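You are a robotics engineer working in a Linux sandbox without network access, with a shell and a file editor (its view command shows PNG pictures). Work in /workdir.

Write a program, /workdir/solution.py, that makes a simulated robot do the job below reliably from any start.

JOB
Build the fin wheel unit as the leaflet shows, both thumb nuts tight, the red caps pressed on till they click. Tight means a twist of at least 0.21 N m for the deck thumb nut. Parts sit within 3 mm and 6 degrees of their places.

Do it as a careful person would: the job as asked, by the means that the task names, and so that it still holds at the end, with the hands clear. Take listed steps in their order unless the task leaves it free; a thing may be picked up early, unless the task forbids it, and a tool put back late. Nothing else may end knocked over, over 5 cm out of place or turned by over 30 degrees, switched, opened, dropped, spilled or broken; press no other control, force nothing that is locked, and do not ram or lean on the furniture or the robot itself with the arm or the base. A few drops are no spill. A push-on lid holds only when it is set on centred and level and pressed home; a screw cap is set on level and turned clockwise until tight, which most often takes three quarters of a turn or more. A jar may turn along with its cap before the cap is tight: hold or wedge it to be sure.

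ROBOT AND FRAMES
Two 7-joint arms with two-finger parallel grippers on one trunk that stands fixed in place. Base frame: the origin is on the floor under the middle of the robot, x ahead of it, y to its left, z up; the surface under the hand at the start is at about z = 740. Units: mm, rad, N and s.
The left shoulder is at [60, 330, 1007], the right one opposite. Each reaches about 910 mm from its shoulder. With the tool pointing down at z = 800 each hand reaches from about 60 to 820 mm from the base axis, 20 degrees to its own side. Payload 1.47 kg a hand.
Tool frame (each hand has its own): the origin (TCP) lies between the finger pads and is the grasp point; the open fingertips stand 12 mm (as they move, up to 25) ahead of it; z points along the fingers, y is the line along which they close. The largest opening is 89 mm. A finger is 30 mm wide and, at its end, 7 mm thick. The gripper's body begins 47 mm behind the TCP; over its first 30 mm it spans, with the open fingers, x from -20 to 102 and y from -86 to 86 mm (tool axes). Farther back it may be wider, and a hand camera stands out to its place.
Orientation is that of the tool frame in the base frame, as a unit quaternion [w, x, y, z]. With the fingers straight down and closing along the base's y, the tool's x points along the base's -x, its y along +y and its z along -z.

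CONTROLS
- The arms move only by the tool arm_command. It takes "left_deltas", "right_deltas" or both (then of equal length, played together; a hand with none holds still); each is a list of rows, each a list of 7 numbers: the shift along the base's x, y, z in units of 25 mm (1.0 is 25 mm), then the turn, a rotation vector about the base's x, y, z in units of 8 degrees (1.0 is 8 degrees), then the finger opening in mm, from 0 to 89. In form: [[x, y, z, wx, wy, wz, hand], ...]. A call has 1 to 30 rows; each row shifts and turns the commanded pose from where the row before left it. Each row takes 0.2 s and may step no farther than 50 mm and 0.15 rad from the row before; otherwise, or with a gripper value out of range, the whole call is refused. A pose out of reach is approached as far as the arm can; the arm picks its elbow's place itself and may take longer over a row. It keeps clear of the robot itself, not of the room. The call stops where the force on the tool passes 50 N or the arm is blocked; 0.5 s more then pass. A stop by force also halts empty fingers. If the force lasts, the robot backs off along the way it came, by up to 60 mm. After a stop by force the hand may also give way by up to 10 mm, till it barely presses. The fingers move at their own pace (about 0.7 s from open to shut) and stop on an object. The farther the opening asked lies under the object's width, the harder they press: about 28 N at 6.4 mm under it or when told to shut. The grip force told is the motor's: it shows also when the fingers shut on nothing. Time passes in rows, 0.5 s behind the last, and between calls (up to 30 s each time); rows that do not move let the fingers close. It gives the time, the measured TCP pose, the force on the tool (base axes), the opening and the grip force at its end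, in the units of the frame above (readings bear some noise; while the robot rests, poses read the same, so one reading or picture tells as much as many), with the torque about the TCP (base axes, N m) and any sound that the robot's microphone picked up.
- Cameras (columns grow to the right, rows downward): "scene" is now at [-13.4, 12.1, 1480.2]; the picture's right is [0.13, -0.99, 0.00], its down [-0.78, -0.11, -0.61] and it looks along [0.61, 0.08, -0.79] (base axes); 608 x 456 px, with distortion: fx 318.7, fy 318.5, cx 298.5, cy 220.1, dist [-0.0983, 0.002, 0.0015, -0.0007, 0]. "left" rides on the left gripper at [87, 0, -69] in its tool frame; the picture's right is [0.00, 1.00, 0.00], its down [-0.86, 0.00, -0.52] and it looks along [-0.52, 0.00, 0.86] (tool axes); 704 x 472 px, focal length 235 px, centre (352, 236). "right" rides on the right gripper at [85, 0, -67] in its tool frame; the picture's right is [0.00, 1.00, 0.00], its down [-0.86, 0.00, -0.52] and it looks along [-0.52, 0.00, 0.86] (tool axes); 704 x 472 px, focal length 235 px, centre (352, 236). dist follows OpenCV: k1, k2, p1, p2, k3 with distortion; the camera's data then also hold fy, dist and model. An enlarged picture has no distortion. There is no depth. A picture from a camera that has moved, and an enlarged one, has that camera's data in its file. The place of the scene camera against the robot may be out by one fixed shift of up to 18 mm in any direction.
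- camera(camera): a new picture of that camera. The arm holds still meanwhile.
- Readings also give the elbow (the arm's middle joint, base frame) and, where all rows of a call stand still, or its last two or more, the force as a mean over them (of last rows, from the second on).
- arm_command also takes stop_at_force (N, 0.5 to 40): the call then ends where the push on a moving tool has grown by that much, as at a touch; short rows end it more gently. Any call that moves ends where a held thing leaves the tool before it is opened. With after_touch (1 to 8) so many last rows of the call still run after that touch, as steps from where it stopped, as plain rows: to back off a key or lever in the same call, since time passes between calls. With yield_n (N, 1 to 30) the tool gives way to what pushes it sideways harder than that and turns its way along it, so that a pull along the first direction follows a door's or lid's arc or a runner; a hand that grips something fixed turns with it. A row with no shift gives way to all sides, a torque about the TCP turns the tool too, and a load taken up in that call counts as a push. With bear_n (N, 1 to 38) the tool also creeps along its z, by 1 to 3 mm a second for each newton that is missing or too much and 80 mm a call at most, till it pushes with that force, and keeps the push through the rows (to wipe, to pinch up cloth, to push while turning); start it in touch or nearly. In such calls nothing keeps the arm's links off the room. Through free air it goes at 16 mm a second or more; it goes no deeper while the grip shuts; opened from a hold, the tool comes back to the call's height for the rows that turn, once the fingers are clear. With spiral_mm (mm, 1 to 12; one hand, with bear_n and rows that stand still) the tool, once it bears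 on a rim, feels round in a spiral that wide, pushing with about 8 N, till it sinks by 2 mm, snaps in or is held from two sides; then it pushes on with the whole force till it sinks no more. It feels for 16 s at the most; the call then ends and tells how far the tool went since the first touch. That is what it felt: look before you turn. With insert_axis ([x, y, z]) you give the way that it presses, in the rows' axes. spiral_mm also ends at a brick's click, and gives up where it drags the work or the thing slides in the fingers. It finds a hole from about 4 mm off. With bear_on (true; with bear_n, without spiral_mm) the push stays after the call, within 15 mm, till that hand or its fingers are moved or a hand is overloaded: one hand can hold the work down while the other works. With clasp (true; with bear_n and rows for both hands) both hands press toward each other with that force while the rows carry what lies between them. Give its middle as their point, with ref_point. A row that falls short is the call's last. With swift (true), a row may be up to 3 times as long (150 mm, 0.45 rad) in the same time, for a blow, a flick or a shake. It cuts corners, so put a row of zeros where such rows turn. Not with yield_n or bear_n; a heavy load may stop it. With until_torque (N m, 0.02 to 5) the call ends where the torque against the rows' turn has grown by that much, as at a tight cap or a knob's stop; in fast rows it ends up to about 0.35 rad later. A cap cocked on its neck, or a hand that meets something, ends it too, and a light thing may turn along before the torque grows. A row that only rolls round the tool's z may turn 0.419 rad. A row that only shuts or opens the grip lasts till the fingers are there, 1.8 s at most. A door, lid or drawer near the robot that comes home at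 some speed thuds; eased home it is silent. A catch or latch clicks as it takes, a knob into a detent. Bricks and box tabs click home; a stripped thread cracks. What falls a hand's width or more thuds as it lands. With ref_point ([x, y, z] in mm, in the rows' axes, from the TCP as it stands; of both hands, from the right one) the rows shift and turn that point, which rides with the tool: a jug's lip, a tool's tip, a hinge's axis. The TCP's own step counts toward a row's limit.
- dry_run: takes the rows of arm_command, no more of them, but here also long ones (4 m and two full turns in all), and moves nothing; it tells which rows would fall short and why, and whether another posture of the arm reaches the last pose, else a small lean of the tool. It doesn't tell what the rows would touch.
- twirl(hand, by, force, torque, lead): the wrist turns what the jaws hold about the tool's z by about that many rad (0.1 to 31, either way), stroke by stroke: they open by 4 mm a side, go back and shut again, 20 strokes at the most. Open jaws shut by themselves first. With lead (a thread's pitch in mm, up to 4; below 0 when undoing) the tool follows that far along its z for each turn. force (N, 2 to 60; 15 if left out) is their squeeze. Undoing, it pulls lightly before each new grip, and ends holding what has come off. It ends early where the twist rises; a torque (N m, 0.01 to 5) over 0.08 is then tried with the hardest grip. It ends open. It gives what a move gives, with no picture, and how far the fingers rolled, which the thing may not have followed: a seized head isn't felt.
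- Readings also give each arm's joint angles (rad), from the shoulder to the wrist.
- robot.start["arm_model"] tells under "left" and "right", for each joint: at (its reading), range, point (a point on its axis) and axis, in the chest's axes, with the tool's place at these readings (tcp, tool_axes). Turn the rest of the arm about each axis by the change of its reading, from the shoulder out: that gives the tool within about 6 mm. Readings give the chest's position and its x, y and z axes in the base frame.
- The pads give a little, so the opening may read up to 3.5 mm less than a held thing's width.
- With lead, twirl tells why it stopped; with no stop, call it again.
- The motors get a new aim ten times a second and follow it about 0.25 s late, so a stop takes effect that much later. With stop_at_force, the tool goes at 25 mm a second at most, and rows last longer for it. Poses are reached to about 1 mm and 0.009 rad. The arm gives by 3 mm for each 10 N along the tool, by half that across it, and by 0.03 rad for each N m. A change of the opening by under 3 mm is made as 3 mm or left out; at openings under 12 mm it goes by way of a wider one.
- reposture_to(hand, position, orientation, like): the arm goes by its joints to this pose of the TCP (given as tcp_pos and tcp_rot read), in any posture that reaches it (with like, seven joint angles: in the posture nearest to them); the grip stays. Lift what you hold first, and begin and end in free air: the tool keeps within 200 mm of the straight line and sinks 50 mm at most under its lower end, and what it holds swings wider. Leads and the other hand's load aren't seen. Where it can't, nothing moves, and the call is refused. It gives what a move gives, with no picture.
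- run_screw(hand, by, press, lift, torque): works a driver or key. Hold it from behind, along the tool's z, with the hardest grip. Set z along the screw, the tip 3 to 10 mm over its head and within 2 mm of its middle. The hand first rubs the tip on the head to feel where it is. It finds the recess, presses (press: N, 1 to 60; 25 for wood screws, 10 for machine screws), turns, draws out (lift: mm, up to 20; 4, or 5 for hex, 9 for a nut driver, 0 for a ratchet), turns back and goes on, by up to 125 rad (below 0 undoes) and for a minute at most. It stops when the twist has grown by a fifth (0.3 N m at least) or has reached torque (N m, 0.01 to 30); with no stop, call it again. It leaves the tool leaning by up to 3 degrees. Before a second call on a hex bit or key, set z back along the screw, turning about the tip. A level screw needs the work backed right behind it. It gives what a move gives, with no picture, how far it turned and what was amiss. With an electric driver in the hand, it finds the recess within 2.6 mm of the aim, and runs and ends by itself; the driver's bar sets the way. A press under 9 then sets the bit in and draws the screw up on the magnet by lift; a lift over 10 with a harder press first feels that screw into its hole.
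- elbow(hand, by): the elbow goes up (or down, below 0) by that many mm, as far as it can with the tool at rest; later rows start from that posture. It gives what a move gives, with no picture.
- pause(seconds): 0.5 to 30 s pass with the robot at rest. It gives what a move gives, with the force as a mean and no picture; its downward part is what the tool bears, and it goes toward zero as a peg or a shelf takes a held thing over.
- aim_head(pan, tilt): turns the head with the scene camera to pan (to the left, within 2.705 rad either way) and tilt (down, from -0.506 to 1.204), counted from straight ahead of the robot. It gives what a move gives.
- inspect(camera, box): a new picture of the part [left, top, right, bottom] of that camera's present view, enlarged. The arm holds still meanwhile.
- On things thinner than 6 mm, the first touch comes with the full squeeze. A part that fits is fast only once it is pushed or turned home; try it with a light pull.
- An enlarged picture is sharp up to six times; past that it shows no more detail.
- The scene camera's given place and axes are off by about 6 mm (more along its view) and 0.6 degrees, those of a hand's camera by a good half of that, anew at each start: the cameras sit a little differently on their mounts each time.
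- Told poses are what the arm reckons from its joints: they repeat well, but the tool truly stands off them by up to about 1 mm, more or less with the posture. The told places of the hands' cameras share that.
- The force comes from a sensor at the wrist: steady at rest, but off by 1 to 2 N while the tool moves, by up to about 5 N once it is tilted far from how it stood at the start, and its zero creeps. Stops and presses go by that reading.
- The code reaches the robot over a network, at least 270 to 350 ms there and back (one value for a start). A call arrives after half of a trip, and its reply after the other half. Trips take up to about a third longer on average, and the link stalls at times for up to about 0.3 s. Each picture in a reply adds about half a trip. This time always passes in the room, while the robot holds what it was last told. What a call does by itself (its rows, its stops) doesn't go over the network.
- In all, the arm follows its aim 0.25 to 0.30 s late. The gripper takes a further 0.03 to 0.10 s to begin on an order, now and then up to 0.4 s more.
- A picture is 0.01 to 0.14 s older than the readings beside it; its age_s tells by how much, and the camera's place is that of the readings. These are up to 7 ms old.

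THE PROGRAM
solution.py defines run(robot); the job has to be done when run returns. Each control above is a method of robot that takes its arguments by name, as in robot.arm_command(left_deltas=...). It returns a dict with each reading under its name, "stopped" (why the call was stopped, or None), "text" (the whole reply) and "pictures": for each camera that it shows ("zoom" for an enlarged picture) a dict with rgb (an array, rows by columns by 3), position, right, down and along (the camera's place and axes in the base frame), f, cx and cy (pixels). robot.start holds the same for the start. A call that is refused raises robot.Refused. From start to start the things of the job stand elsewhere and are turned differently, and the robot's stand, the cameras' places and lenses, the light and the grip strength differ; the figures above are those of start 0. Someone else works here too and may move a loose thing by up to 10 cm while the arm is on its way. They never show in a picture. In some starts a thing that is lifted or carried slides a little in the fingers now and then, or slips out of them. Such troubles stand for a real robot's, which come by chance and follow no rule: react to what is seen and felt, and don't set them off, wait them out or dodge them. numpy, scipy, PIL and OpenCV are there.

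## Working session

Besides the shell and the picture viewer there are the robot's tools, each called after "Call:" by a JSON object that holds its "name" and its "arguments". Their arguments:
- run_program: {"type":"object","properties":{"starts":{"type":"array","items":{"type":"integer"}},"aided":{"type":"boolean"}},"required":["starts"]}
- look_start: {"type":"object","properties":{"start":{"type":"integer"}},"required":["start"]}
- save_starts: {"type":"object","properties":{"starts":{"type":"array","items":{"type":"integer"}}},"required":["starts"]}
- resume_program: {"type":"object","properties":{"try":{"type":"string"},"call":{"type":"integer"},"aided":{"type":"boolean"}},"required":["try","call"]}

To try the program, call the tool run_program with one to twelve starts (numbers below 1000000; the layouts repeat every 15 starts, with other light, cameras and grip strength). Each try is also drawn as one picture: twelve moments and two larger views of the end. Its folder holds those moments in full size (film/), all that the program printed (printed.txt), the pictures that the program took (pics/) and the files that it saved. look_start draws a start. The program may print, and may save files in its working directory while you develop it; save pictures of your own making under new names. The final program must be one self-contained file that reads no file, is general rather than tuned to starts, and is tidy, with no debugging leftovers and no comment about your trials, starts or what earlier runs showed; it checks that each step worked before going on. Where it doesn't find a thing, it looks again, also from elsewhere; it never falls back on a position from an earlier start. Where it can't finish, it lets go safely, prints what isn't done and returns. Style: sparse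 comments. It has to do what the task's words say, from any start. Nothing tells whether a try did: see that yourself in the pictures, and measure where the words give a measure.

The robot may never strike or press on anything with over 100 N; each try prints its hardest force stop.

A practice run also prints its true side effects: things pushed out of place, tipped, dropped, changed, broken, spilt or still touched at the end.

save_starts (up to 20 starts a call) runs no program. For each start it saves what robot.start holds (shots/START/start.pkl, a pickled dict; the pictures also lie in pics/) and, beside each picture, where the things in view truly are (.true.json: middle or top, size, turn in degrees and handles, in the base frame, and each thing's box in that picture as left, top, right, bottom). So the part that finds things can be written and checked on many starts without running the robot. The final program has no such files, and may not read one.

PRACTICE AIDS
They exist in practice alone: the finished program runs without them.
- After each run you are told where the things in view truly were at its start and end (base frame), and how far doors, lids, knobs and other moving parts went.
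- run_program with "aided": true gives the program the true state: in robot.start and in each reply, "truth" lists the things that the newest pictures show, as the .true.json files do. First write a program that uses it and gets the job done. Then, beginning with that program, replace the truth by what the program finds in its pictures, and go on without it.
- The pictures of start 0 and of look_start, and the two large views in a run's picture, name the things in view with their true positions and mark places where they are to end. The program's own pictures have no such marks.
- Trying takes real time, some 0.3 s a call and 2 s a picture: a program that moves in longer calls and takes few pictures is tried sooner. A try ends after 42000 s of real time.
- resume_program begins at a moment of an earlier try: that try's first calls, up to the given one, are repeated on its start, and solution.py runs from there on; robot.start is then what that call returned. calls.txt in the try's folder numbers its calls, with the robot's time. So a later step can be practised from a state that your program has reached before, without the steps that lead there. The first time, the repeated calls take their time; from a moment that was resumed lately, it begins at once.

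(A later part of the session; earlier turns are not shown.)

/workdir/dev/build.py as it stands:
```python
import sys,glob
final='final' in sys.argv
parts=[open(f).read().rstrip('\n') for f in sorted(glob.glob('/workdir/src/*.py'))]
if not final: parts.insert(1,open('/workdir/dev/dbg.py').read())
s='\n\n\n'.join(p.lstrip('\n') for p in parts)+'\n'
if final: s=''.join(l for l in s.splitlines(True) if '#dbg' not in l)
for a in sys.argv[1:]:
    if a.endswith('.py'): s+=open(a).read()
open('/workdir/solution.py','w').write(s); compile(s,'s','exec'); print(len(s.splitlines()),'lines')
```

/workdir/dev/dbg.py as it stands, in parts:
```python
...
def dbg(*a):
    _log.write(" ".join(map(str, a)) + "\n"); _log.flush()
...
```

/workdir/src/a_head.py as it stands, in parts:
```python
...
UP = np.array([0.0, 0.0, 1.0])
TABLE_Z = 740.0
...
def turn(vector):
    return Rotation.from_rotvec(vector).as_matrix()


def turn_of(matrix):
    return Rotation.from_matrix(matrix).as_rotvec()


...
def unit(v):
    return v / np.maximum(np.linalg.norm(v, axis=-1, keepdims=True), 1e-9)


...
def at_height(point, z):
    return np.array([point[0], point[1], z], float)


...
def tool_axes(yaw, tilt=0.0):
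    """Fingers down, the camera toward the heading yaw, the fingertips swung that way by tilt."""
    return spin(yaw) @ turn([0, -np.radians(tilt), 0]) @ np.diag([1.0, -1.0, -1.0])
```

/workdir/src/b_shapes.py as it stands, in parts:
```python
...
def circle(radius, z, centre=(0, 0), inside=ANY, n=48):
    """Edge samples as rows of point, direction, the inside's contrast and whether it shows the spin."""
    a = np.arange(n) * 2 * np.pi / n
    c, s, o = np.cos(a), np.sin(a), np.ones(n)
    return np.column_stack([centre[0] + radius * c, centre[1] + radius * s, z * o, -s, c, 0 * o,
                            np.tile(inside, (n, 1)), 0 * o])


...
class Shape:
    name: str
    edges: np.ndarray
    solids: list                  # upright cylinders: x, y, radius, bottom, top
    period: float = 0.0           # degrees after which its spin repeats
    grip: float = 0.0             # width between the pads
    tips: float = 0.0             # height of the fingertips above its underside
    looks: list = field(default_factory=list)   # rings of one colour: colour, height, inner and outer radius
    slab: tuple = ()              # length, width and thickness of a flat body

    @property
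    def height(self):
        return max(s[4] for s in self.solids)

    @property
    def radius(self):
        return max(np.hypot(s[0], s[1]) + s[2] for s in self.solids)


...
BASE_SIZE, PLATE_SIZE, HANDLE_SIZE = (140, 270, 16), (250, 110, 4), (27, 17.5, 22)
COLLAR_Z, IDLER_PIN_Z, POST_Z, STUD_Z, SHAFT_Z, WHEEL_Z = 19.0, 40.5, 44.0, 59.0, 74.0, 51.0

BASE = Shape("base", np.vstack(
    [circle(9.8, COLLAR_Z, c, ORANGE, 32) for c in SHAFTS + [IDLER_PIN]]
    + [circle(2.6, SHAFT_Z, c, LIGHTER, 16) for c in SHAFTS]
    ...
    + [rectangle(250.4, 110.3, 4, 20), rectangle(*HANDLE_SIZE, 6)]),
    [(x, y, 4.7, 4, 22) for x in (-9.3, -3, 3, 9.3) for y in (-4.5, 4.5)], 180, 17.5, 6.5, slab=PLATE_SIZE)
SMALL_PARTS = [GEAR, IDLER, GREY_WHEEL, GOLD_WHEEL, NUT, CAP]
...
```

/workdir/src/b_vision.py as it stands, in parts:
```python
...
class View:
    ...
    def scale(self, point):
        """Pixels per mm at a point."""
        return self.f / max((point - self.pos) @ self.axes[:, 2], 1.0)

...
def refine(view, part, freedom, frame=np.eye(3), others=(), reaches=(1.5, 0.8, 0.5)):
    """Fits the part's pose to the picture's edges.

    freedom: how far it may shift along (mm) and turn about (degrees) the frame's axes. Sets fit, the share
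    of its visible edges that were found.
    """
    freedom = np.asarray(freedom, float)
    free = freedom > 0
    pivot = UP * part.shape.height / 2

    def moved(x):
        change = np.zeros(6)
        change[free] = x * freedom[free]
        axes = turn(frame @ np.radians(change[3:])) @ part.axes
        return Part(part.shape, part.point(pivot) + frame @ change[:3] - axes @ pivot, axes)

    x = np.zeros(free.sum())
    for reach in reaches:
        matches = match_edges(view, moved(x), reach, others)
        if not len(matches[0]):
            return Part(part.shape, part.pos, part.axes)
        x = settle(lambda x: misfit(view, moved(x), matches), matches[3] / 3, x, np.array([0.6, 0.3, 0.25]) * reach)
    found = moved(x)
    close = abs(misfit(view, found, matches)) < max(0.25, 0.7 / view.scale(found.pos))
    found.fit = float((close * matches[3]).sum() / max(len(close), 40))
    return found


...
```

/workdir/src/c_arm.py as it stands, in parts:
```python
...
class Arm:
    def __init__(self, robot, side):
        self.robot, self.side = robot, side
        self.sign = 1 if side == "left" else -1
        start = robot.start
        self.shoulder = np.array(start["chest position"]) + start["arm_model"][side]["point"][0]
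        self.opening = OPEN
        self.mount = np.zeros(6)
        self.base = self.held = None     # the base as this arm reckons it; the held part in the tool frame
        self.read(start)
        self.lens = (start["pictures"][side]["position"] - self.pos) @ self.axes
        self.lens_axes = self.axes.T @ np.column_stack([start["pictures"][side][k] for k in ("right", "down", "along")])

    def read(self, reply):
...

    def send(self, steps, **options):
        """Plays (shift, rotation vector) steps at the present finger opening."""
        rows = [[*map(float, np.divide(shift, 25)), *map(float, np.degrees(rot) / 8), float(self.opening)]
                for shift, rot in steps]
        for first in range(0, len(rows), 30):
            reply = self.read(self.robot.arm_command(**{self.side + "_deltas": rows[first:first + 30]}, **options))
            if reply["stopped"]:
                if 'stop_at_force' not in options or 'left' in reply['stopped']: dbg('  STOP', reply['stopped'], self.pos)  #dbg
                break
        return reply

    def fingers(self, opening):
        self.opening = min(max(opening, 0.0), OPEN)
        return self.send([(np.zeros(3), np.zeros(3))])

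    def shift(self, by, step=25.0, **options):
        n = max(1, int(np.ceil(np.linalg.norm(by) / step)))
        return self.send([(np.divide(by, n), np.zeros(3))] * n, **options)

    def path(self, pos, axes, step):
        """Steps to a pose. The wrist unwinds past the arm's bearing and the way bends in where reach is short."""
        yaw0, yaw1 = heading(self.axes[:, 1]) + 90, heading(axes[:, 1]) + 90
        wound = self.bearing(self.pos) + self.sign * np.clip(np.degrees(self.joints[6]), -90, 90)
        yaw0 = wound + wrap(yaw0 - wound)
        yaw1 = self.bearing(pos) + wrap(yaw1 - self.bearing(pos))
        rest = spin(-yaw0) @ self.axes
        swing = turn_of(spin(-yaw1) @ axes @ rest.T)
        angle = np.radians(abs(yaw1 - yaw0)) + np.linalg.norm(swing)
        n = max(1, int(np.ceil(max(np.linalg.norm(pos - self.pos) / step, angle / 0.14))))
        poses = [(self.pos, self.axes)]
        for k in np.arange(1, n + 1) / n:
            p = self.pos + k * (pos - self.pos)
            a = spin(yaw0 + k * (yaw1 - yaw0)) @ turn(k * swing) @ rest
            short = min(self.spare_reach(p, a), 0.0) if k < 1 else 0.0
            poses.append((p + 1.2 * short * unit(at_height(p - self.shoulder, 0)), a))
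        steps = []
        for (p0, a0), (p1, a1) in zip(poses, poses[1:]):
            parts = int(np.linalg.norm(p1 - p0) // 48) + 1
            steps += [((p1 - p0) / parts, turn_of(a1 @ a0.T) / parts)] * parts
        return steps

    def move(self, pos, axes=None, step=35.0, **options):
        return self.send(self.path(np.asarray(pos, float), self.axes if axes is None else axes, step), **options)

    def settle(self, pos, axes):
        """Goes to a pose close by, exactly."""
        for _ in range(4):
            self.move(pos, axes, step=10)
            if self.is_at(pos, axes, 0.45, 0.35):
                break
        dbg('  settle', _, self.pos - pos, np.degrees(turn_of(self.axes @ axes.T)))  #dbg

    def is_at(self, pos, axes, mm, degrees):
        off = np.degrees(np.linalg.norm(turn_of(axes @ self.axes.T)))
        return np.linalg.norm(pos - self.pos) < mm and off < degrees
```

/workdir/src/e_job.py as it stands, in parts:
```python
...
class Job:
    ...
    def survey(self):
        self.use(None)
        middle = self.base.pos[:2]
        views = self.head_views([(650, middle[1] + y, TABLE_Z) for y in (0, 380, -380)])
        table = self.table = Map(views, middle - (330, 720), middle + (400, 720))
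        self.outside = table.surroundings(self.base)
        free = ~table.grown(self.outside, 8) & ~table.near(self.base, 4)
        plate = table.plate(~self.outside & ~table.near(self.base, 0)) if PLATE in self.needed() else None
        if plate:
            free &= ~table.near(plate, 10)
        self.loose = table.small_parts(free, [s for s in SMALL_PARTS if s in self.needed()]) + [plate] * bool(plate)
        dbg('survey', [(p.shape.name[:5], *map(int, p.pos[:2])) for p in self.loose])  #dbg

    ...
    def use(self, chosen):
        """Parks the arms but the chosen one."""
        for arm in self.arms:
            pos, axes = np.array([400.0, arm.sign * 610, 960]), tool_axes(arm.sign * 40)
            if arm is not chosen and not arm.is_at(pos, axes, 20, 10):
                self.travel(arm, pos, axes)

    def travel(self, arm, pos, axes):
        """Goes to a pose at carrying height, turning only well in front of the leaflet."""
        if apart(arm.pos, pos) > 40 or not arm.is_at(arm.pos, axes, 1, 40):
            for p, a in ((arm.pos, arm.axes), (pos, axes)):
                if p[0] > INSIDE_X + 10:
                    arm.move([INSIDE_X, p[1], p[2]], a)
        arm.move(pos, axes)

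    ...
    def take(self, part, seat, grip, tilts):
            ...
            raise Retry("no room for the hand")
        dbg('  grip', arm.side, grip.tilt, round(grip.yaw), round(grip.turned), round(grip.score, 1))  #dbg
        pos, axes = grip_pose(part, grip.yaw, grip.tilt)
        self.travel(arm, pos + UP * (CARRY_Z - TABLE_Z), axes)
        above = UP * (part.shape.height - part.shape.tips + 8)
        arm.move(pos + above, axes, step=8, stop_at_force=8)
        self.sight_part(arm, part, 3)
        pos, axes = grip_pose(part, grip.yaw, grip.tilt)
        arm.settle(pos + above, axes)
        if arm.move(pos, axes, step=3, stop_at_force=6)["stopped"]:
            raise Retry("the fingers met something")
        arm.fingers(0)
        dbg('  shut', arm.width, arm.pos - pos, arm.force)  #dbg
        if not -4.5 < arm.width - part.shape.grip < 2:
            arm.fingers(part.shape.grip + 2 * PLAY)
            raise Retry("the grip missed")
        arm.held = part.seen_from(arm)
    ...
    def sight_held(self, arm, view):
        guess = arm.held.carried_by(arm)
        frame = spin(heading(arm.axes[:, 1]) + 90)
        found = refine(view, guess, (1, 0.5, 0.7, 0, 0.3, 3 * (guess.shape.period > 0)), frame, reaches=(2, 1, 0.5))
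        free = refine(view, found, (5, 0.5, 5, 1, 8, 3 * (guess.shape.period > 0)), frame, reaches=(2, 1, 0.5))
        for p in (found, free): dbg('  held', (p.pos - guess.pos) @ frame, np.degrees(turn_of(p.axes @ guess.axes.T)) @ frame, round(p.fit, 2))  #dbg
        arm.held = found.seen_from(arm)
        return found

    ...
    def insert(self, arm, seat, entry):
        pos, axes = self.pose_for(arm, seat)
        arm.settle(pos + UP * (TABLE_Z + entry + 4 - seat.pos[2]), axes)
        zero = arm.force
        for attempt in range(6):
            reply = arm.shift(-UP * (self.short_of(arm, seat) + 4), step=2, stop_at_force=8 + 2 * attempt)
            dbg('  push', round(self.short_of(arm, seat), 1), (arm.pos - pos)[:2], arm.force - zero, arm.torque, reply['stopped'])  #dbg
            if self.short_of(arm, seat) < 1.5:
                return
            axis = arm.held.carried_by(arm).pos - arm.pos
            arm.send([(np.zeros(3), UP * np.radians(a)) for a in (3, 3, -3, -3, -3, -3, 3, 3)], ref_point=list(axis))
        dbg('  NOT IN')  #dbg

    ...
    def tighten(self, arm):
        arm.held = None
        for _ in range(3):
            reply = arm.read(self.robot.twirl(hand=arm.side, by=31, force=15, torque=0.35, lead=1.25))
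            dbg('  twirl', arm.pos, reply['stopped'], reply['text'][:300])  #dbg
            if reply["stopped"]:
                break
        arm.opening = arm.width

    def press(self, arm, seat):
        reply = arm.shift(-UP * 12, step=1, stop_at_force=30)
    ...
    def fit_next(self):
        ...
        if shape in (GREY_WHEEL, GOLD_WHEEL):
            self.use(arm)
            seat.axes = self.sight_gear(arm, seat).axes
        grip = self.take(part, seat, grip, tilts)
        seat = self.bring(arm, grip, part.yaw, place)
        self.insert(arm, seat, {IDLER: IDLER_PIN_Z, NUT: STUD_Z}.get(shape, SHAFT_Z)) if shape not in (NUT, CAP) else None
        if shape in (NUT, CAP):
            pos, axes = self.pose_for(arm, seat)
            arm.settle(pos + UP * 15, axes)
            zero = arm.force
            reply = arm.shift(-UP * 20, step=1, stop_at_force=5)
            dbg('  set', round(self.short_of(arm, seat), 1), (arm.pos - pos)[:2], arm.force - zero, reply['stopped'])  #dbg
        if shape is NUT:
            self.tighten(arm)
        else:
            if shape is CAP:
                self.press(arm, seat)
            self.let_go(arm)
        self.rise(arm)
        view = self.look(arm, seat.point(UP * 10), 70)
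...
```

```bash
cd /workdir && cut -c1-190 runs/009_start0/dbg.txt | grep -v "pic " | head -100
```

```text
cal left [ 2.18 -4.18  5.8  -0.   -0.   -0.  ] [674.89 101.18 740.26] -0.1 4
cal right [ -1.13  -0.02 -10.71  -0.     0.     0.  ] [675.48 100.42 741.01] 0.09 4
survey [('drive', 583, -97), ('drive', 554, -196), ('drive', 623, -313), ('drive', 719, -122), ('pulli', 505, -52), ('wheel', 489, 261), ('wheel', 494, 193), ('thumb', 453, -246), ('thumb', 
STEP 0 idler gear left 0 0 -44 -3.3
  sight idler gear [585.19  70.59 740.  ] 0.0 0.65 | true [-0.19 -1.59  0.  ] dyaw 0.0 tilt 0 z [740.0, 762.0]
  grip left 0 0 -48 -4.0
  sight idler gear [585.17  70.88 740.  ] 0.0 0.63 | true [-0.17 -1.88  0.  ] dyaw 0.0 tilt 0 z [740.0, 762.0]
  settle 3 [0.43 0.72 0.  ] [-0.23 -0.23 -0.11]
  shut 22.0 [-1.07 -0.38 -0.1 ] [0.  0.5 0. ]
  held [-0.65  0.29  0.38] [0.   0.06 0.  ] 0.55
  held [0.97 0.36 0.3 ] [ 0.01 -5.2   0.  ] 0.53
  unit [0.02 0.13 0.15] 0.04 0.91 161
  settle 3 [-0.14 -0.29 -0.23] [0.26 0.11 0.13]
  STOP stopped in row 15 (left hand): the force on the tool changed by as much as was asked; the commanded pose now lies on the row's line, as far along as the tool got [699.4 101.2 797. ]
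  push 0.9 [ 0.06 -0.19] [ 0.  -0.3  0.6] [-0.01  0.    0.01] stopped in row 15 (left hand): the force on the tool changed by as much as was asked; the commanded pose now lies on the row's l
  unit [ 0.09 -0.1   0.39] 0.06 0.85 138
  placed [0.14 0.19 0.08] 0.68 | true [-0.12 -1.24  0.27] dyaw -0.0 tilt 0 z [760.0, 782.0]
STEP 1 drive gear left 0 -40 -20 -3.5
  sight drive gear [585.73 -96.33 740.  ] -24.6 0.88 | true [ 0.27 -1.67  0.  ] dyaw 0.6 tilt 0 z [740.0, 786.0]
  grip left 0 -28 25 -3.7
  sight drive gear [585.77 -96.34 740.  ] -23.5 0.9 | true [ 0.23 -1.66  0.  ] dyaw -0.5 tilt 0 z [740.0, 786.0]
  settle 3 [-1.07 -0.66  0.  ] [ 0.06 -0.25 -0.13]
  shut 22.0 [ 1.33 -0.66  0.4 ] [ 0.6 -0.3  1. ]
  held [-0.32  1.2   0.8 ] [ 0.    0.11 -0.98] 0.91
  held [-0.37  1.07  0.82] [-0.19  0.24 -1.16] 0.92
  unit [0.03 0.24 0.25] -0.06 0.88 126
  settle 1 [ 0.09 -0.39  0.19] [ 0.08  0.12 -0.22]
  STOP stopped in row 2 (left hand): the force on the tool changed by as much as was asked; the commanded pose now lies on the row's line, as far along as the tool got [701.4 145.  799.5]
  push 1.2 [-0.31 -0.09] [-0.2  0.1  2. ] [-0.01  0.01  0.  ] stopped in row 2 (left hand): the force on the tool changed by as much as was asked; the commanded pose now lies on the row's li
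  unit [ 0.03 -0.12  0.13] -0.01 0.78 134
  placed [ 0.15 -0.1   0.36] 0.69 | true [-0.15 -0.91  0.25] dyaw -0.1 tilt 0 z [760.0, 806.0]
STEP 2 drive gear left 6 -48 -8 -4.0
  sight drive gear [ 555.81 -195.76  740.  ] -18.4 0.89 | true [ 0.19 -1.24  0.  ] dyaw 0.4 tilt 0 z [740.0, 786.0]
  grip left 12 -68 18 -4.4
  sight drive gear [ 555.84 -195.83  740.  ] -18.9 0.85 | true [ 0.16 -1.17  0.  ] dyaw 0.9 tilt 0 z [740.0, 786.0]
  settle 3 [ 0.12 -0.44  0.03] [-0.03  0.23 -0.3 ]
  shut 22.0 [-0.18 -0.24  0.03] [ 0.6 -0.3  0. ]
  held [0.15 0.41 0.03] [-0.   -0.19  0.87] 0.89
  held [0.4  0.63 0.05] [ 0.28 -0.48  0.85] 0.89
  unit [ 0.24 -0.24  0.32] 0.13 0.97 58
  settle 3 [-0.92 -0.47 -0.18] [-0.06 -0.23 -0.28]
  push 0.5 [ 0.08 -0.17] [1.  0.3 4.6] [0.   0.05 0.  ] None
  unit [-0.07 -0.11  0.08] 0.14 0.91 67
  placed [-0.19 -0.18  0.47] 0.65 | true [ 0.35 -0.91  0.19] dyaw -0.2 tilt 0 z [760.0, 806.0]
STEP 3 drive gear right 18 0 36 -3.9
  sight drive gear [ 625.27 -314.18  740.  ] -15.3 0.99 | true [-0.27 -0.82  0.  ] dyaw -0.7 tilt 0 z [740.0, 786.0]
  grip right 18 16 15 -4.0
  sight drive gear [ 625.09 -314.22  740.  ] -15.5 0.95 | true [-0.09 -0.78  0.  ] dyaw -0.5 tilt 0 z [740.0, 786.0]
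  settle 3 [ 0.13 -0.35 -0.4 ] [ 0.05 -0.12 -0.05]
  shut 22.0 [ 0.43 -0.15  0.1 ] [0.1 0.1 0. ]
  held [0.58 0.52 0.25] [0.   0.13 0.05] 0.91
  held [0.58 0.54 0.37] [0.01 0.23 0.12] 0.92
  unit [ 0.51 -0.1  -0.08] -0.03 0.96 91
  settle 3 [ 0.8  -0.27  0.85] [ 0.08  0.12 -0.16]
  push 0.7 [-0.1   0.13] [-3.4 -2.7  8.8] [-0.11  0.1  -0.06] None
  unit [ 0.18 -0.09  0.02] -0.05 0.89 63
  placed [0.16 0.16 0.53] 0.8 | true [-0.79 -0.48 -0.56] dyaw -0.1 tilt 0 z [760.0, 806.0]
STEP 4 drive gear right 6 16 -8 -3.3
  sight drive gear [ 722.85 -123.16  740.  ] -6.8 0.94 | true [ 0.15 -0.84  0.  ] dyaw -0.2 tilt 0 z [740.0, 786.0]
  grip right 6 8 7 -3.3
  sight drive gear [ 722.7  -123.32  740.  ] -6.3 0.98 | true [ 0.3  -0.68  0.  ] dyaw -0.7 tilt 0 z [740.0, 786.0]
  settle 0 [ 0.11 -0.08  0.17] [ 0.28  0.04 -0.17]
  shut 21.7 [ 0.11  0.12 -1.13] [-0.7 -0.4  0.4]
  held [0.1  0.72 0.66] [ 0.    0.11 -0.27] 0.86
  held [0.98 0.64 1.21] [-0.14 -0.29 -0.11] 0.87
  unit [-0.3  -0.12 -0.02] 0.02 1.0 86
  settle 3 [ 0.28  0.31 -0.13] [ 0.11 -0.27 -0.12]
  push 10.6 [ 0.08 -0.09] [-0.3 -0.4  2. ] [-0.05 -0.04  0.01] stopped in row 28 (right hand): the force on the tool changed by as much as was asked; the commanded pose now lies on the row's
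  push 10.4 [-0.12  0.21] [-0.6 -0.6  1.7] [-0.06 -0.09  0.  ] stopped in row 5 (right hand): the force on the tool changed by as much as was asked; the commanded pose now lies on the row's 
  push 0.8 [0.58 0.21] [-3.1 -2.8  6.7] [-0.09  0.16 -0.01] None
  unit [-0.12 -0.26  0.14] 0.03 0.91 58
  placed [0.2  0.15 0.41] 0.76 | true [-0.66 -0.26 -0.56] dyaw -0.2 tilt 0 z [760.0, 806.0]
STEP 5 deck plate left 0 -76 -14 -3.9
  sight deck plate [679.09 442.29 740.  ] -75.6 0.29 | true [ 0.91 -1.29  0.  ] dyaw 0.6 tilt 0 z [740.0, 762.0]
RETRY no deck plate there
survey [('pulli', 505, -52), ('wheel', 489, 261), ('wheel', 494, 193), ('thumb', 453, -246), ('thumb', 548, -294), ('seali', 560, 223), ('seali', 521, 395), ('wheel', 698, 256), ('wheel', 77
STEP 5 deck plate left 0 -76 -14 -3.9
  sight deck plate [679.23 441.95 740.  ] -75.5 0.42 | true [ 0.77 -0.95  0.  ] dyaw 0.5 tilt 0 z [740.0, 762.0]
RETRY no deck plate there
survey [('pulli', 505, -52), ('wheel', 489, 261), ('wheel', 494, 193), ('thumb', 453, -246), ('thumb', 548, -294), ('seali', 560, 223), ('wheel', 697, 256), ('seali', 521, 395), ('wheel', 77
STEP 5 deck plate left 0 -76 -14 -3.9
  sight deck plate [679.15 442.19 740.  ] -75.5 0.35 | true [ 0.85 -1.19  0.  ] dyaw 0.5 tilt 0 z [740.0, 762.0]
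RETRY no deck plate there
survey [('pulli', 505, -52), ('wheel', 489, 261), ('wheel', 494, 193), ('thumb', 453, -246), ('thumb', 548, -294), ('seali', 560, 223), ('wheel', 698, 256), ('seali', 521, 395), ('wheel', 77
STEP 5 deck plate left 0 -76 -14 -3.9
  sight deck plate [679.2  442.32 740.  ] -75.5 0.38 | true [ 0.8  -1.32  0.  ] dyaw 0.5 tilt 0 z [740.0, 762.0]
RETRY no deck plate there
survey [('pulli', 505, -52), ('wheel', 489, 261), ('wheel', 494, 193), ('thumb', 453, -246), ('thumb', 548, -294), ('seali', 560, 223), ('seali', 521, 395), ('wheel', 698, 256), ('wheel', 77
STEP 5 deck plate left 0 -75 -14 -3.9
  sight deck plate [679.24 442.14 740.  ] -75.5 0.4 | true [ 0.76 -1.14  0.  ] dyaw 0.5 tilt 0 z [740.0, 762.0]
RETRY no deck plate there
```

```bash
cd /workdir && cat > dev/x_track.py <<'E'

def run(robot):
    job=Job(robot)
    for arm in job.arms: arm.move([470, arm.sign * 380, 1000], tool_axes(arm.sign * 100))
    job.use(None)
    for arm in job.arms:
        job.use(arm)
        for p,yaw,tilt in (((690,110),-30,10),((520,300),20,0),((780,330),0,25)):
            p=np.array([p[0],p[1]*arm.sign,930.]); A=tool_axes(yaw*arm.sign,tilt)
            for mode in ('open','corr','half'):
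                job.travel(arm,p+[-40,30,10],A); arm.move(p,A); e=[(arm.pos-p)[:2]]; a=[]
                for k in range(1,5):
                    q=p-UP*12*k
                    if mode=='open': arm.shift(-12*UP,step=3)
                    elif mode=='corr': arm.move(q,A,step=3)
                    else: arm.shift(-12*UP+.5*at_height(q-arm.pos,0),step=3)
                    e.append((arm.pos-q)[:2]); a.append(np.degrees(np.linalg.norm(turn_of(arm.axes@A.T))))
                dbg(arm.side[0],mode,np.array(e).ravel().round(1),np.round(a,1))
                arm.move(p,A)
E
python3 dev/build.py dev/x_track.py
```

```text
1132 lines
```

Call:
{"name": "run_program", "arguments": {"starts": [0], "aided": true}}

```text
start 0: the program ran to its end; ended at 275 s after 150 calls; force stops 0; side effects: none; picture: runs/010_start0/film.png
truly, at the start (base frame, mm): drive gear middle [586.0, -98.0, 763.0], turned 96.0 degrees; pulling wheel middle [780.0, -29.0, 747.0], turned 52.0 degrees; drive gear middle [625.0, -315.0, 763.0], turned 164.0 degrees; sealing wheel middle [561.0, 224.0, 747.0], turned -47.0 degrees; drive gear middle [556.0, -197.0, 763.0], turned -78.0 degrees; pulling wheel middle [505.0, -53.0, 747.0], turned 84.0 degrees; drive gear middle [723.0, -124.0, 763.0], turned -127.0 degrees; sealing wheel middle [525.0, 395.0, 747.0], turned -43.0 degrees; idler gear middle [585.0, 69.0, 751.0], turned -159.0 degrees; deck plate middle [680.0, 441.0, 751.0], turned -75.0 degrees; wheel cap middle [494.0, 193.0, 747.0], turned -60.0 degrees; wheel cap middle [490.0, 261.0, 747.0], turned -4.0 degrees; wheel cap middle [698.0, 254.0, 747.0], turned -116.0 degrees; wheel cap middle [774.0, 269.0, 747.0], turned -161.0 degrees; deck thumb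 nut middle [454.0, -246.0, 755.0], turned -140.0 degrees; deck thumb nut middle [547.0, -293.0, 755.0], turned -42.0 degrees
truly, at the end (base frame, mm): drive gear middle [586.0, -98.0, 763.0], turned 96.0 degrees; pulling wheel middle [780.0, -29.0, 747.0], turned 52.0 degrees; drive gear middle [625.0, -315.0, 763.0], turned 164.0 degrees; sealing wheel middle [561.0, 224.0, 747.0], turned -47.0 degrees; drive gear middle [556.0, -197.0, 763.0], turned -78.0 degrees; pulling wheel middle [505.0, -53.0, 747.0], turned 84.0 degrees; drive gear middle [723.0, -124.0, 763.0], turned -127.0 degrees; sealing wheel middle [525.0, 395.0, 747.0], turned -43.0 degrees; idler gear middle [585.0, 69.0, 751.0], turned -159.0 degrees; deck plate middle [680.0, 441.0, 751.0], turned -75.0 degrees; wheel cap middle [494.0, 193.0, 747.0], turned -60.0 degrees; wheel cap middle [490.0, 261.0, 747.0], turned -4.0 degrees; wheel cap middle [698.0, 254.0, 747.0], turned -116.0 degrees; wheel cap middle [774.0, 269.0, 747.0], turned -161.0 degrees; deck thumb nut middle [454.0, -246.0, 755.0], turned -140.0 degrees; deck thumb nut middle [547.0, -293.0, 755.0], turned -42.0 degrees
```

```bash
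cd /workdir && cat runs/010_start0/dbg.txt; cat > dev/t10.py <<'E'
exec(open('/workdir/dev/common.py').read())
im=cv2.imread('runs/009_start0/v011.jpg'); cv2.imwrite('pics/c.png',cv2.resize(im,None,fx=2,fy=2,interpolation=cv2.INTER_CUBIC))
E
python3 dev/t10.py
```

```text
l open [-0.1  0.1 -0.5 -0.5 -0.4 -0.5 -0.6 -0.4 -0.3 -0.9] [0.2 0.2 0.2 0.3]
l corr [-0.3  1.4 -0.1 -0.5 -0.4 -0.2  0.   0.1  0.3  0.6] [0.3 0.3 0.4 0.1]
l half [ 0.2  0.7  0.6 -0.1  0.   0.6 -0.3 -0.6  0.1  0.8] [0.1 0.1 0.1 0.1]
l open [-0.1 -0.7 -0.2  0.2 -0.1 -0.3  0.2 -0.1  0.2 -0.2] [0. 0. 0. 0.]
l corr [ 0.3  0.5 -0.9  0.4  0.2 -0.9  0.3  0.5 -0.3  0.1] [0.4 0.3 0.2 0.4]
l half [ 0.3  0.7 -0.4  0.6  0.   0.3 -0.4  0.2  0.1 -0.6] [0.5 0.5 0.5 0.5]
l open [ 0.7  0.3 -0.2 -0.2 -0.4 -0.5  0.  -0.4 -0.4 -0.1] [0.2 0.2 0.2 0.2]
l corr [ 0.1  0.5 -0.2 -1.2  0.1  0.3  0.2 -0.5 -0.1 -0.6] [0.4 0.1 0.4 0.2]
l half [-0.4  0.2 -0.5  0.3  0.3 -0.1  0.4  0.2  0.4 -0.2] [0.2 0.2 0.2 0.3]
r open [ 0.5  2.   0.   1.9 -0.1  1.7  0.1  1.5 -0.2  1.9] [0.5 0.5 0.5 0.5]
r corr [ 0.2  1.1  0.  -0.3 -0.2 -0.1  0.  -0.2  0.   0.1] [0.3 0.5 0.2 0.6]
r half [-0.6  1.2  0.2  0.   0.   0.2  0.4  0.4  0.3  0.5] [0.3 0.3 0.3 0.3]
r open [ 0.3  0.   0.  -0.1  0.3  0.2 -0.1  0.   0.4  0.3] [0.3 0.4 0.4 0.4]
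r corr [ 0.5 -0.5  0.   0.2  0.5  0.1 -0.7 -0.4  0.2 -0.1] [0.2 0.3 0.2 0.2]
r half [-0.3  0.2 -0.2  0.8  0.   0.  -0.8  0.   0.7  0.1] [0.3 0.3 0.3 0.3]
r open [ 0.2  0.4 -0.2  0.6  0.  -0.1  0.1  0.1  0.2  0.1] [0.4 0.4 0.4 0.4]
r corr [ 0.  -0.8  0.   0.4 -0.3  0.1 -0.3  0.2  0.1 -0.1] [0.3 0.3 0.3 0.3]
r half [-0.1 -0.4 -0.2 -0.1 -0.2  0.  -0.6  0.  -0.1 -0.1] [0.2 0.2 0.2 0.2]
```

View /workdir/pics/c.png

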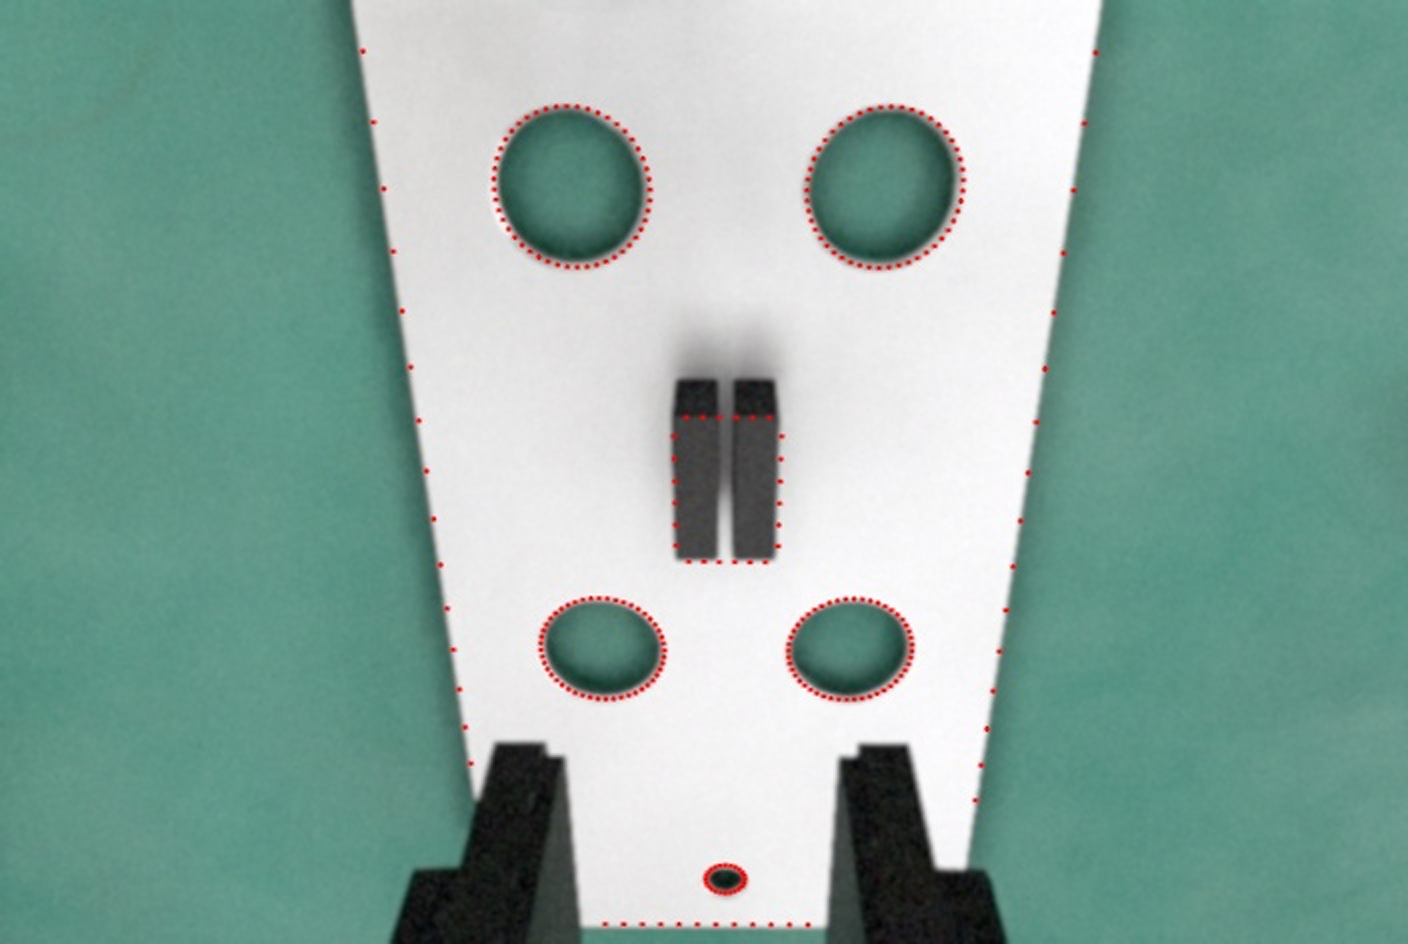

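```bash
cd /workdir && python3 - <<'E'
s=open('src/c_arm.py').read()
a=s.index("    def send("); b=s.index("    def fingers(")
s=s[:a]+'''    def send(self, steps, **options):
        """Plays (shift, rotation vector) steps at the present finger opening and keeps track of the commanded pose."""
        for first in range(0, len(steps), 30):
            chunk = steps[first:first + 30]
            rows = [[*map(float, np.divide(shift, 25)), *map(float, np.degrees(rot) / 8), float(self.opening)]
                    for shift, rot in chunk]
            reply = self.read(self.robot.arm_command(**{self.side + "_deltas": rows}, **options))
            way = np.sum([shift for shift, _ in chunk], axis=0)
            if reply["stopped"]:
                if 'as much as was asked' not in reply['stopped']: dbg('  STOP', reply['stopped'], self.pos)  #dbg
                self.aim = self.aim + unit(way) * (unit(way) @ (self.pos - self.aim))
                self.trust_reading(0.0)
                break
            self.aim = self.aim + way
            for _, rot in chunk:
                self.aim_axes = turn(rot) @ self.aim_axes
            self.trust_reading(0.0 if options else 0.25)
        return reply

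    def trust_reading(self, share):
        """Draws the reckoned commanded pose toward the measured one; all the way where they disagree."""
        if not self.is_at(self.aim, self.aim_axes, 5, 1.5):
            if share < 1: dbg('  OFF', self.pos - self.aim, np.degrees(turn_of(self.axes @ self.aim_axes.T)))  #dbg
            share = 1.0
        self.aim = self.aim + share * (self.pos - self.aim)
        self.aim_axes = turn(share * turn_of(self.axes @ self.aim_axes.T)) @ self.aim_axes

'''+s[b:]
s=s.replace('''        self.read(start)
''','''        self.read(start)
        self.aim, self.aim_axes = self.pos, self.axes
''')
a=s.index("    def path("); b=s.index("    def move(")
s=s[:a]+s[a:b].replace("self.axes","self.aim_axes").replace("self.pos","self.aim")+s[b:]
s=s.replace("self.axes if axes is None else axes","self.aim_axes if axes is None else axes")
a=s.index("    def settle("); b=s.index("    def is_at(")
s=s[:a]+s[b:]
open('src/c_arm.py','w').write(s)
s=open('src/b_shapes.py').read()
s=s.replace("= 19.0, 40.5, 44.0","= 20.0, 40.5, 44.0").replace("circle(9.8, COLLAR_Z, c","circle(9.8, COLLAR_Z - 1, c")
s=s.replace("""thickness of a flat body
""","""thickness of a flat body
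    vague: float = 0.25           # how far its edges may show from where they are listed
""").replace("slab=PLATE_SIZE)","slab=PLATE_SIZE,\n    vague=0.7)")
open('src/b_shapes.py','w').write(s)
s=open('src/b_vision.py').read()
s=s.replace("< max(0.25, 0.7 / view.scale(found.pos))","< max(part.shape.vague, 0.7 / view.scale(found.pos))")
open('src/b_vision.py','w').write(s)
s=open('src/e_job.py').read()
s=s.replace("arm.settle(pos + above, axes)","arm.move(pos + above, axes, step=5)").replace("arm.settle(pos + UP * (TABLE_Z + entry + 4 - seat.pos[2]), axes)","arm.move(pos + UP * (TABLE_Z + entry + 4 - seat.pos[2]), axes, step=5)").replace("arm.settle(pos + UP * 15, axes)","arm.move(pos + UP * 15, axes, step=5)")
s=s.replace("(1, 0.5, 0.7, 0, 0.3,","(1, 1, 0.7, 0, 0.3,").replace("(5, 0.5, 5, 1, 8,","(5, 1, 5, 1, 8,")
s=s.replace("arm.torque, reply['stopped'])","arm.torque, bool(reply['stopped']))").replace("arm.force - zero, reply['stopped'])","arm.force - zero, bool(reply['stopped']))")
s=s.replace("        arm.opening = arm.width\n","        arm.opening = arm.width\n        arm.trust_reading(1.0)\n")
s=s.replace("dbg('survey', [(p.shape.name[:5], *map(int, p.pos[:2])) for p in self.loose])","dbg('survey', ' '.join('%s:%d,%d' % (p.shape.name[:3], *p.pos[:2]) for p in self.loose))")
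open('src/e_job.py','w').write(s)
E
python3 dev/build.py
```

```text
1125 lines
```

Call:
{"name": "run_program", "arguments": {"starts": [0], "aided": true}}

```text
start 0: the program ran to its end; ended at 1075 s after 360 calls; force stops 0; side effects: none; picture: runs/011_start0/film.png
truly, at the start (base frame, mm): drive gear middle [586.0, -98.0, 763.0], turned 96.0 degrees; pulling wheel middle [780.0, -29.0, 747.0], turned 52.0 degrees; drive gear middle [625.0, -315.0, 763.0], turned 164.0 degrees; sealing wheel middle [561.0, 224.0, 747.0], turned -47.0 degrees; drive gear middle [556.0, -197.0, 763.0], turned -78.0 degrees; pulling wheel middle [505.0, -53.0, 747.0], turned 84.0 degrees; drive gear middle [723.0, -124.0, 763.0], turned -127.0 degrees; sealing wheel middle [525.0, 395.0, 747.0], turned -43.0 degrees; idler gear middle [585.0, 69.0, 751.0], turned -159.0 degrees; deck plate middle [680.0, 441.0, 751.0], turned -75.0 degrees; wheel cap middle [494.0, 193.0, 747.0], turned -60.0 degrees; wheel cap middle [490.0, 261.0, 747.0], turned -4.0 degrees; wheel cap middle [698.0, 254.0, 747.0], turned -116.0 degrees; wheel cap middle [774.0, 269.0, 747.0], turned -161.0 degrees; deck thumb nut middle [454.0, -246.0, 755.0], turned -140.0 degrees; deck thumb nut middle [547.0, -293.0, 755.0], turned -42.0 degrees
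truly, at the end (base frame, mm): drive gear middle [700.0, 145.0, 783.0], turned 47.0 degrees; pulling wheel middle [650.0, 145.0, 799.0], turned 58.0 degrees; drive gear middle [650.0, 145.0, 783.0], turned 178.0 degrees; sealing wheel middle [700.0, 55.0, 799.0], turned -66.0 degrees; drive gear middle [700.0, 55.0, 783.0], turned -66.0 degrees; pulling wheel middle [700.0, 145.0, 799.0], turned 110.0 degrees; drive gear middle [650.0, 55.0, 783.0], turned -122.0 degrees; sealing wheel middle [650.0, 55.0, 799.0], turned -61.0 degrees; idler gear middle [700.0, 100.0, 771.0], turned -179.0 degrees; deck plate middle [675.0, 100.0, 796.0], turned -90.0 degrees; wheel cap middle [700.0, 55.0, 815.0], turned -69.0 degrees; wheel cap middle [700.0, 145.0, 815.0], turned -13.0 degrees; wheel cap middle [650.0, 55.0, 815.0], turned 132.0 degrees; wheel cap middle [650.0, 145.0, 813.0], turned -172.0 degrees; deck thumb nut middle [675.0, 210.0, 805.0], turned -100.0 degrees; deck thumb nut middle [675.0, -10.0, 805.0], turned -23.0 degrees
```

```bash
cd /workdir && f=runs/011_start0/dbg.txt; grep -E "push|OFF|STOP" $f | head -8| cut -c1-150; sed -n '/STEP 5/,$p' $f | grep -vE "pic |sight|grip " | cut -c1-420 | head -120
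```

```text
  push 16.1 [-0.17  0.03] [-0.4  0.2 -0.2] [-0.05  0.    0.  ] True
  push -1.2 [-0.17  0.13] [-6.7  1.8  4.6] [-0.02  0.09  0.  ] False
  push 9.3 [ 0.46 -0.9 ] [-0.3 -0.7  2. ] [-0.08  0.03  0.01] True
  push -0.5 [ 0.46 -0.7 ] [-3.1  0.   6.1] [-0.02  0.11 -0.01] False
  push 8.9 [ 0.31 -0.19] [-0.6  0.3  1.9] [0.04 0.06 0.  ] True
  push -0.8 [ 0.21 -0.19] [-2.   0.7  4.8] [-0.03  0.1  -0.01] False
  push -0.9 [-0.57  0.21] [-2.2 -2.2  6. ] [-0.04 -0.01 -0.02] False
  push 9.9 [-0.03  0.22] [-0.2 -0.2  1.5] [-0.01 -0.03  0.01] True
STEP 5 deck plate left 0 -76 -14 -4.0
  shut 18.1 [ 0.27 -0.1   0.3 ] [ 0.1 -0.4  0.2]
  held [ 0.53 -0.18  0.13] [ 0.    0.36 -0.04] 0.71
  held [ 0.58 -0.21  0.08] [ 0.03  0.43 -0.12] 0.68
  unit [0.19 0.23 0.07] 0.12 0.23 48
  push 1.1 [ 0.11 -0.56] [-1.9 -3.   6.2] [0.21 0.03 0.05] False
  unit [ 0.15  0.29 -0.19] -0.01 0.39 48
  placed [0.37 0.38 1.35] 0.91 | true [-0.21 -1.57 -0.42] dyaw -0.1 tilt 0 z [785.0, 807.0]
STEP 6 thumb nut left 0 -56 44 -2.9
  shut 27.9 [ 0.1  -0.26  0.4 ] [-0.1  0.   0.4]
  held [ 0.07  0.9  -0.39] [0.   0.08 0.  ] 0.98
  held [-0.67  0.97 -0.8 ] [0.13 0.54 0.  ] 0.98
  unit [-0.11  0.28  0.04] -0.07 0.53 48
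  set 9.1 [-0.32 -0.14] [0.  0.3 0.5] True
  twirl [675.6 210.3 834. ] None time: 406.7
left_tcp_pos: [675.6, 210.3, 834.0]
left_tcp_rot: [-0.003, 0.018, 1.0, 0.0]
left_ft_force: [-0.2, 0.1, -0.1]
left_mean force: [-0.3, 0.11, -0.13]
left_ft_torque: [-0.01, -0.05, 0.0]
left_gripper_width: 41.6
left_gripper_force: 0.0
left_joint angles: [-0.166, 0.73, 0.483, 1.468, -0.367, 1
  twirl [675.  209.8 830.8] None time: 466.1
left_tcp_pos: [675.0, 209.8, 830.8]
left_tcp_rot: [0.004, 0.025, 1.0, 0.003]
left_ft_force: [-0.3, 0.0, 0.1]
left_mean force: [-0.4, 0.01, -0.05]
left_ft_torque: [0.02, -0.06, 0.0]
left_gripper_width: 41.6
left_gripper_force: 0.1
left_joint angles: [-0.223, 0.747, 0.562, 1.487, -0.445, 1
  twirl [674.9 209.9 829.5] None time: 537.0
left_tcp_pos: [674.9, 209.9, 829.5]
left_tcp_rot: [0.005, -0.592, 0.806, 0.003]
left_ft_force: [-0.3, 0.5, -0.1]
left_mean force: [-0.28, 0.38, -0.09]
left_ft_torque: [-0.05, -0.06, 0.0]
left_gripper_width: 41.6
left_gripper_force: 0.0
left_joint angles: [-0.061, 0.698, 0.34, 1.492, -0.2
  unit [ 0.27 -0.37 -0.13] -0.0 0.61 32
  placed [-0.01  0.15  1.26] 0.77 | true [-0.2  -0.97  0.8 ] dyaw 0.0 tilt 0 z [790.0, 820.0]
STEP 7 thumb nut right 0 4 24 -2.7
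  shut 27.6 [-0.49  0.58 -0.7 ] [0.4 0.4 0.2]
  held [ 0.69  0.6  -0.17] [ 0.   -0.01  0.  ] 0.97
  held [ 0.86  0.06 -0.04] [-1.05 -0.06  0.  ] 0.98
  unit [-0.25 -0.31  0.05] 0.09 0.69 48
  set 8.8 [ 0.03 -0.28] [-0.5  0.1  0.1] True
  twirl [674.6 -10.8 833.2] None time: 632.5
left_tcp_pos: [398.9, 610.0, 960.2]
left_tcp_rot: [0.0, 0.94, 0.34, 0.0]
left_ft_force: [-0.4, 0.4, -0.1]
left_mean force: [-0.47, 0.37, -0.06]
left_ft_torque: [-0.03, -0.07, 0.0]
left_gripper_width: 41.6
left_gripper_force: 0.1
left_joint angles: [-0.546, -0.091, -0.14, 2.161, -0.016, 1
  twirl [675.4  -9.8 829.9] None time: 692.0
left_tcp_pos: [398.9, 610.0, 960.2]
left_tcp_rot: [0.0, 0.94, 0.34, 0.0]
left_ft_force: [-0.4, 0.7, 0.0]
left_mean force: [-0.44, 0.82, -0.09]
left_ft_torque: [-0.09, -0.08, 0.0]
left_gripper_width: 41.6
left_gripper_force: 0.1
left_joint angles: [-0.546, -0.091, -0.14, 2.161, -0.016, 1.
  twirl [675.  -10.8 829.8] the twist at the wrist rose to the torque asked for time: 757.2
left_tcp_pos: [398.9, 610.0, 960.2]
left_tcp_rot: [0.0, 0.94, 0.34, 0.0]
left_ft_force: [-0.6, 0.5, -0.1]
left_mean force: [-0.57, 0.56, -0.01]
left_ft_torque: [-0.06, -0.1, 0.0]
left_gripper_width: 41.6
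left_gripper_force: 0.0
left_joint angles: [-0.546, -0.091, -0.14, 2.161, -0.016, 1.
  unit [ 0.02 -0.2   0.02] -0.03 0.6 32
  placed [0.07 0.02 1.46] 0.8 | true [-0.31 -0.52 -0.23] dyaw 0.0 tilt 0 z [790.0, 820.0]
STEP 8 pulling wheel left 0 -40 52 -3.2
  gear [ 1.34 -1.45 -0.15] -9.5 0.4 | true [-1.23  0.28  0.09] dyaw -5.5 tilt 0 z [760.0, 806.0]
  shut 48.8 [-1.04 -0.59 -0.9 ] [-0.9  1.1  0.4]
  held [0.33 1.32 0.24] [0.   0.08 0.17] 0.74
  held [0.35 1.3  0.25] [-0.16  0.08  0.52] 0.75
  unit [-0.11  0.07 -0.01] -0.0 0.17 16
  push 14.0 [0.26 0.74] [-0.6  0.5  1.8] [-0.05 -0.06 -0.01] True
  push 0.8 [0.16 0.34] [-3.3  1.1  7.6] [-0.03  0.01 -0.01] False
  unit [0.16 0.06 0.11] -0.1 0.67 48
  placed [-0.37  0.04  0.27] 0.7 | true [ 0.25 -1.22  0.55] dyaw -0.0 tilt 0 z [792.0, 806.0]
STEP 9 pulling wheel left 24 -20 0 -7.0
  gear [-0.62  0.09 -0.18] -1.1 0.87 | true [ 0.74 -1.3   0.12] dyaw 0.1 tilt 0 z [760.0, 806.0]
  shut 49.2 [-0.22 -0.42 -0.11] [0.3 0.9 0.5]
  held [ 0.07 -0.05 -0.76] [ 0.   -0.03  0.49] 0.74
  held [ 0.07 -0.   -0.78] [ 0.29 -0.09  0.54] 0.71
  unit [ 0.23  0.14 -0.07] 0.04 0.91 48
  push 13.5 [0.11 0.08] [-0.1 -0.3  0.2] [-0.04  0.06 -0.03] True
  push -0.2 [ 0.01 -0.62] [-2.1 -1.6  5.7] [-0.16  0.12 -0.06] False
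  unit [ 0.02  0.18 -0.24] -0.01 0.69 64
  placed [0.44 0.26 0.65] 0.67 | true [-0.34 -1.66  0.51] dyaw -0.7 tilt 1 z [791.0, 806.0]
STEP 10 sealing wheel left 6 -12 -12 -3.4
  gear [-0.18  0.2  -0.02] -5.8 0.99 | true [ 0.38 -1.37 -0.05] dyaw -0.2 tilt 0 z [760.0, 806.0]
  shut 48.8 [0.   0.14 0.46] [-0.2  0.5  0.3]
  held [-0.83  0.97 -0.81] [-0.   -0.15  0.96] 0.92
  held [-0.83  0.87 -0.86] [-0.45 -0.29  1.31] 0.96
  unit [-0.02 -0.01 -0.  ] 0.0 0.16 12
  push -0.5 [0.33 0.23] [-2.2  0.6  5.3] [0.   0.02 0.  ] False
  unit [ 0.3  -0.09  0.06] 0.02 0.58 32
  placed [ 0.09 -0.04 -0.29] 0.85 | true [-0.2  -1.04  1.16] dyaw -0.0 tilt 1 z [791.0, 806.0]
STEP 11 sealing wheel left 0 8 4 -3.3
  gear [ 0.26 -0.36 -0.02] -1.3 0.94 | true [-0.06 -1.85 -0.05] dyaw -0.7 tilt 0 z [760.0, 806.0]
  shut 49.2 [0.49 0.06 0.5 ] [-0.2  0.4  0.1]
  held [-1.33 -0.01 -0.45] [-0.    0.1   0.11] 0.98
  held [-1.48  0.   -0.55] [0.   0.22 0.23] 0.98
  unit [-0.35  0.19 -0.14] -0.15 0.61 48
  push 14.4 [1.15 0.2 ] [-0.6  0.2  1.9] [ 0.   -0.11 -0.01] True
  push 13.9 [ 1.35 -0.1 ] [-0.2 -0.1  2.1] [-0.01 -0.11  0.  ] True
  push 0.1 [ 0.15 -1.4 ] [-3.  -1.5  7.1] [-0.02 -0.03 -0.03] False
  unit [-0.19  0.01 -0.07] -0.02 0.65 55
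  placed [ 0.14 -0.06  0.49] 0.85 | true [ 0.27 -1.17  0.52] dyaw 0.6 tilt 0 z [791.0, 806.0]
STEP 12 wheel cap left 0 -8 -8 -4.4
  shut 26.0 [ 0.51  0.31 -0.7 ] [-0.7  0.2  0. ]
```

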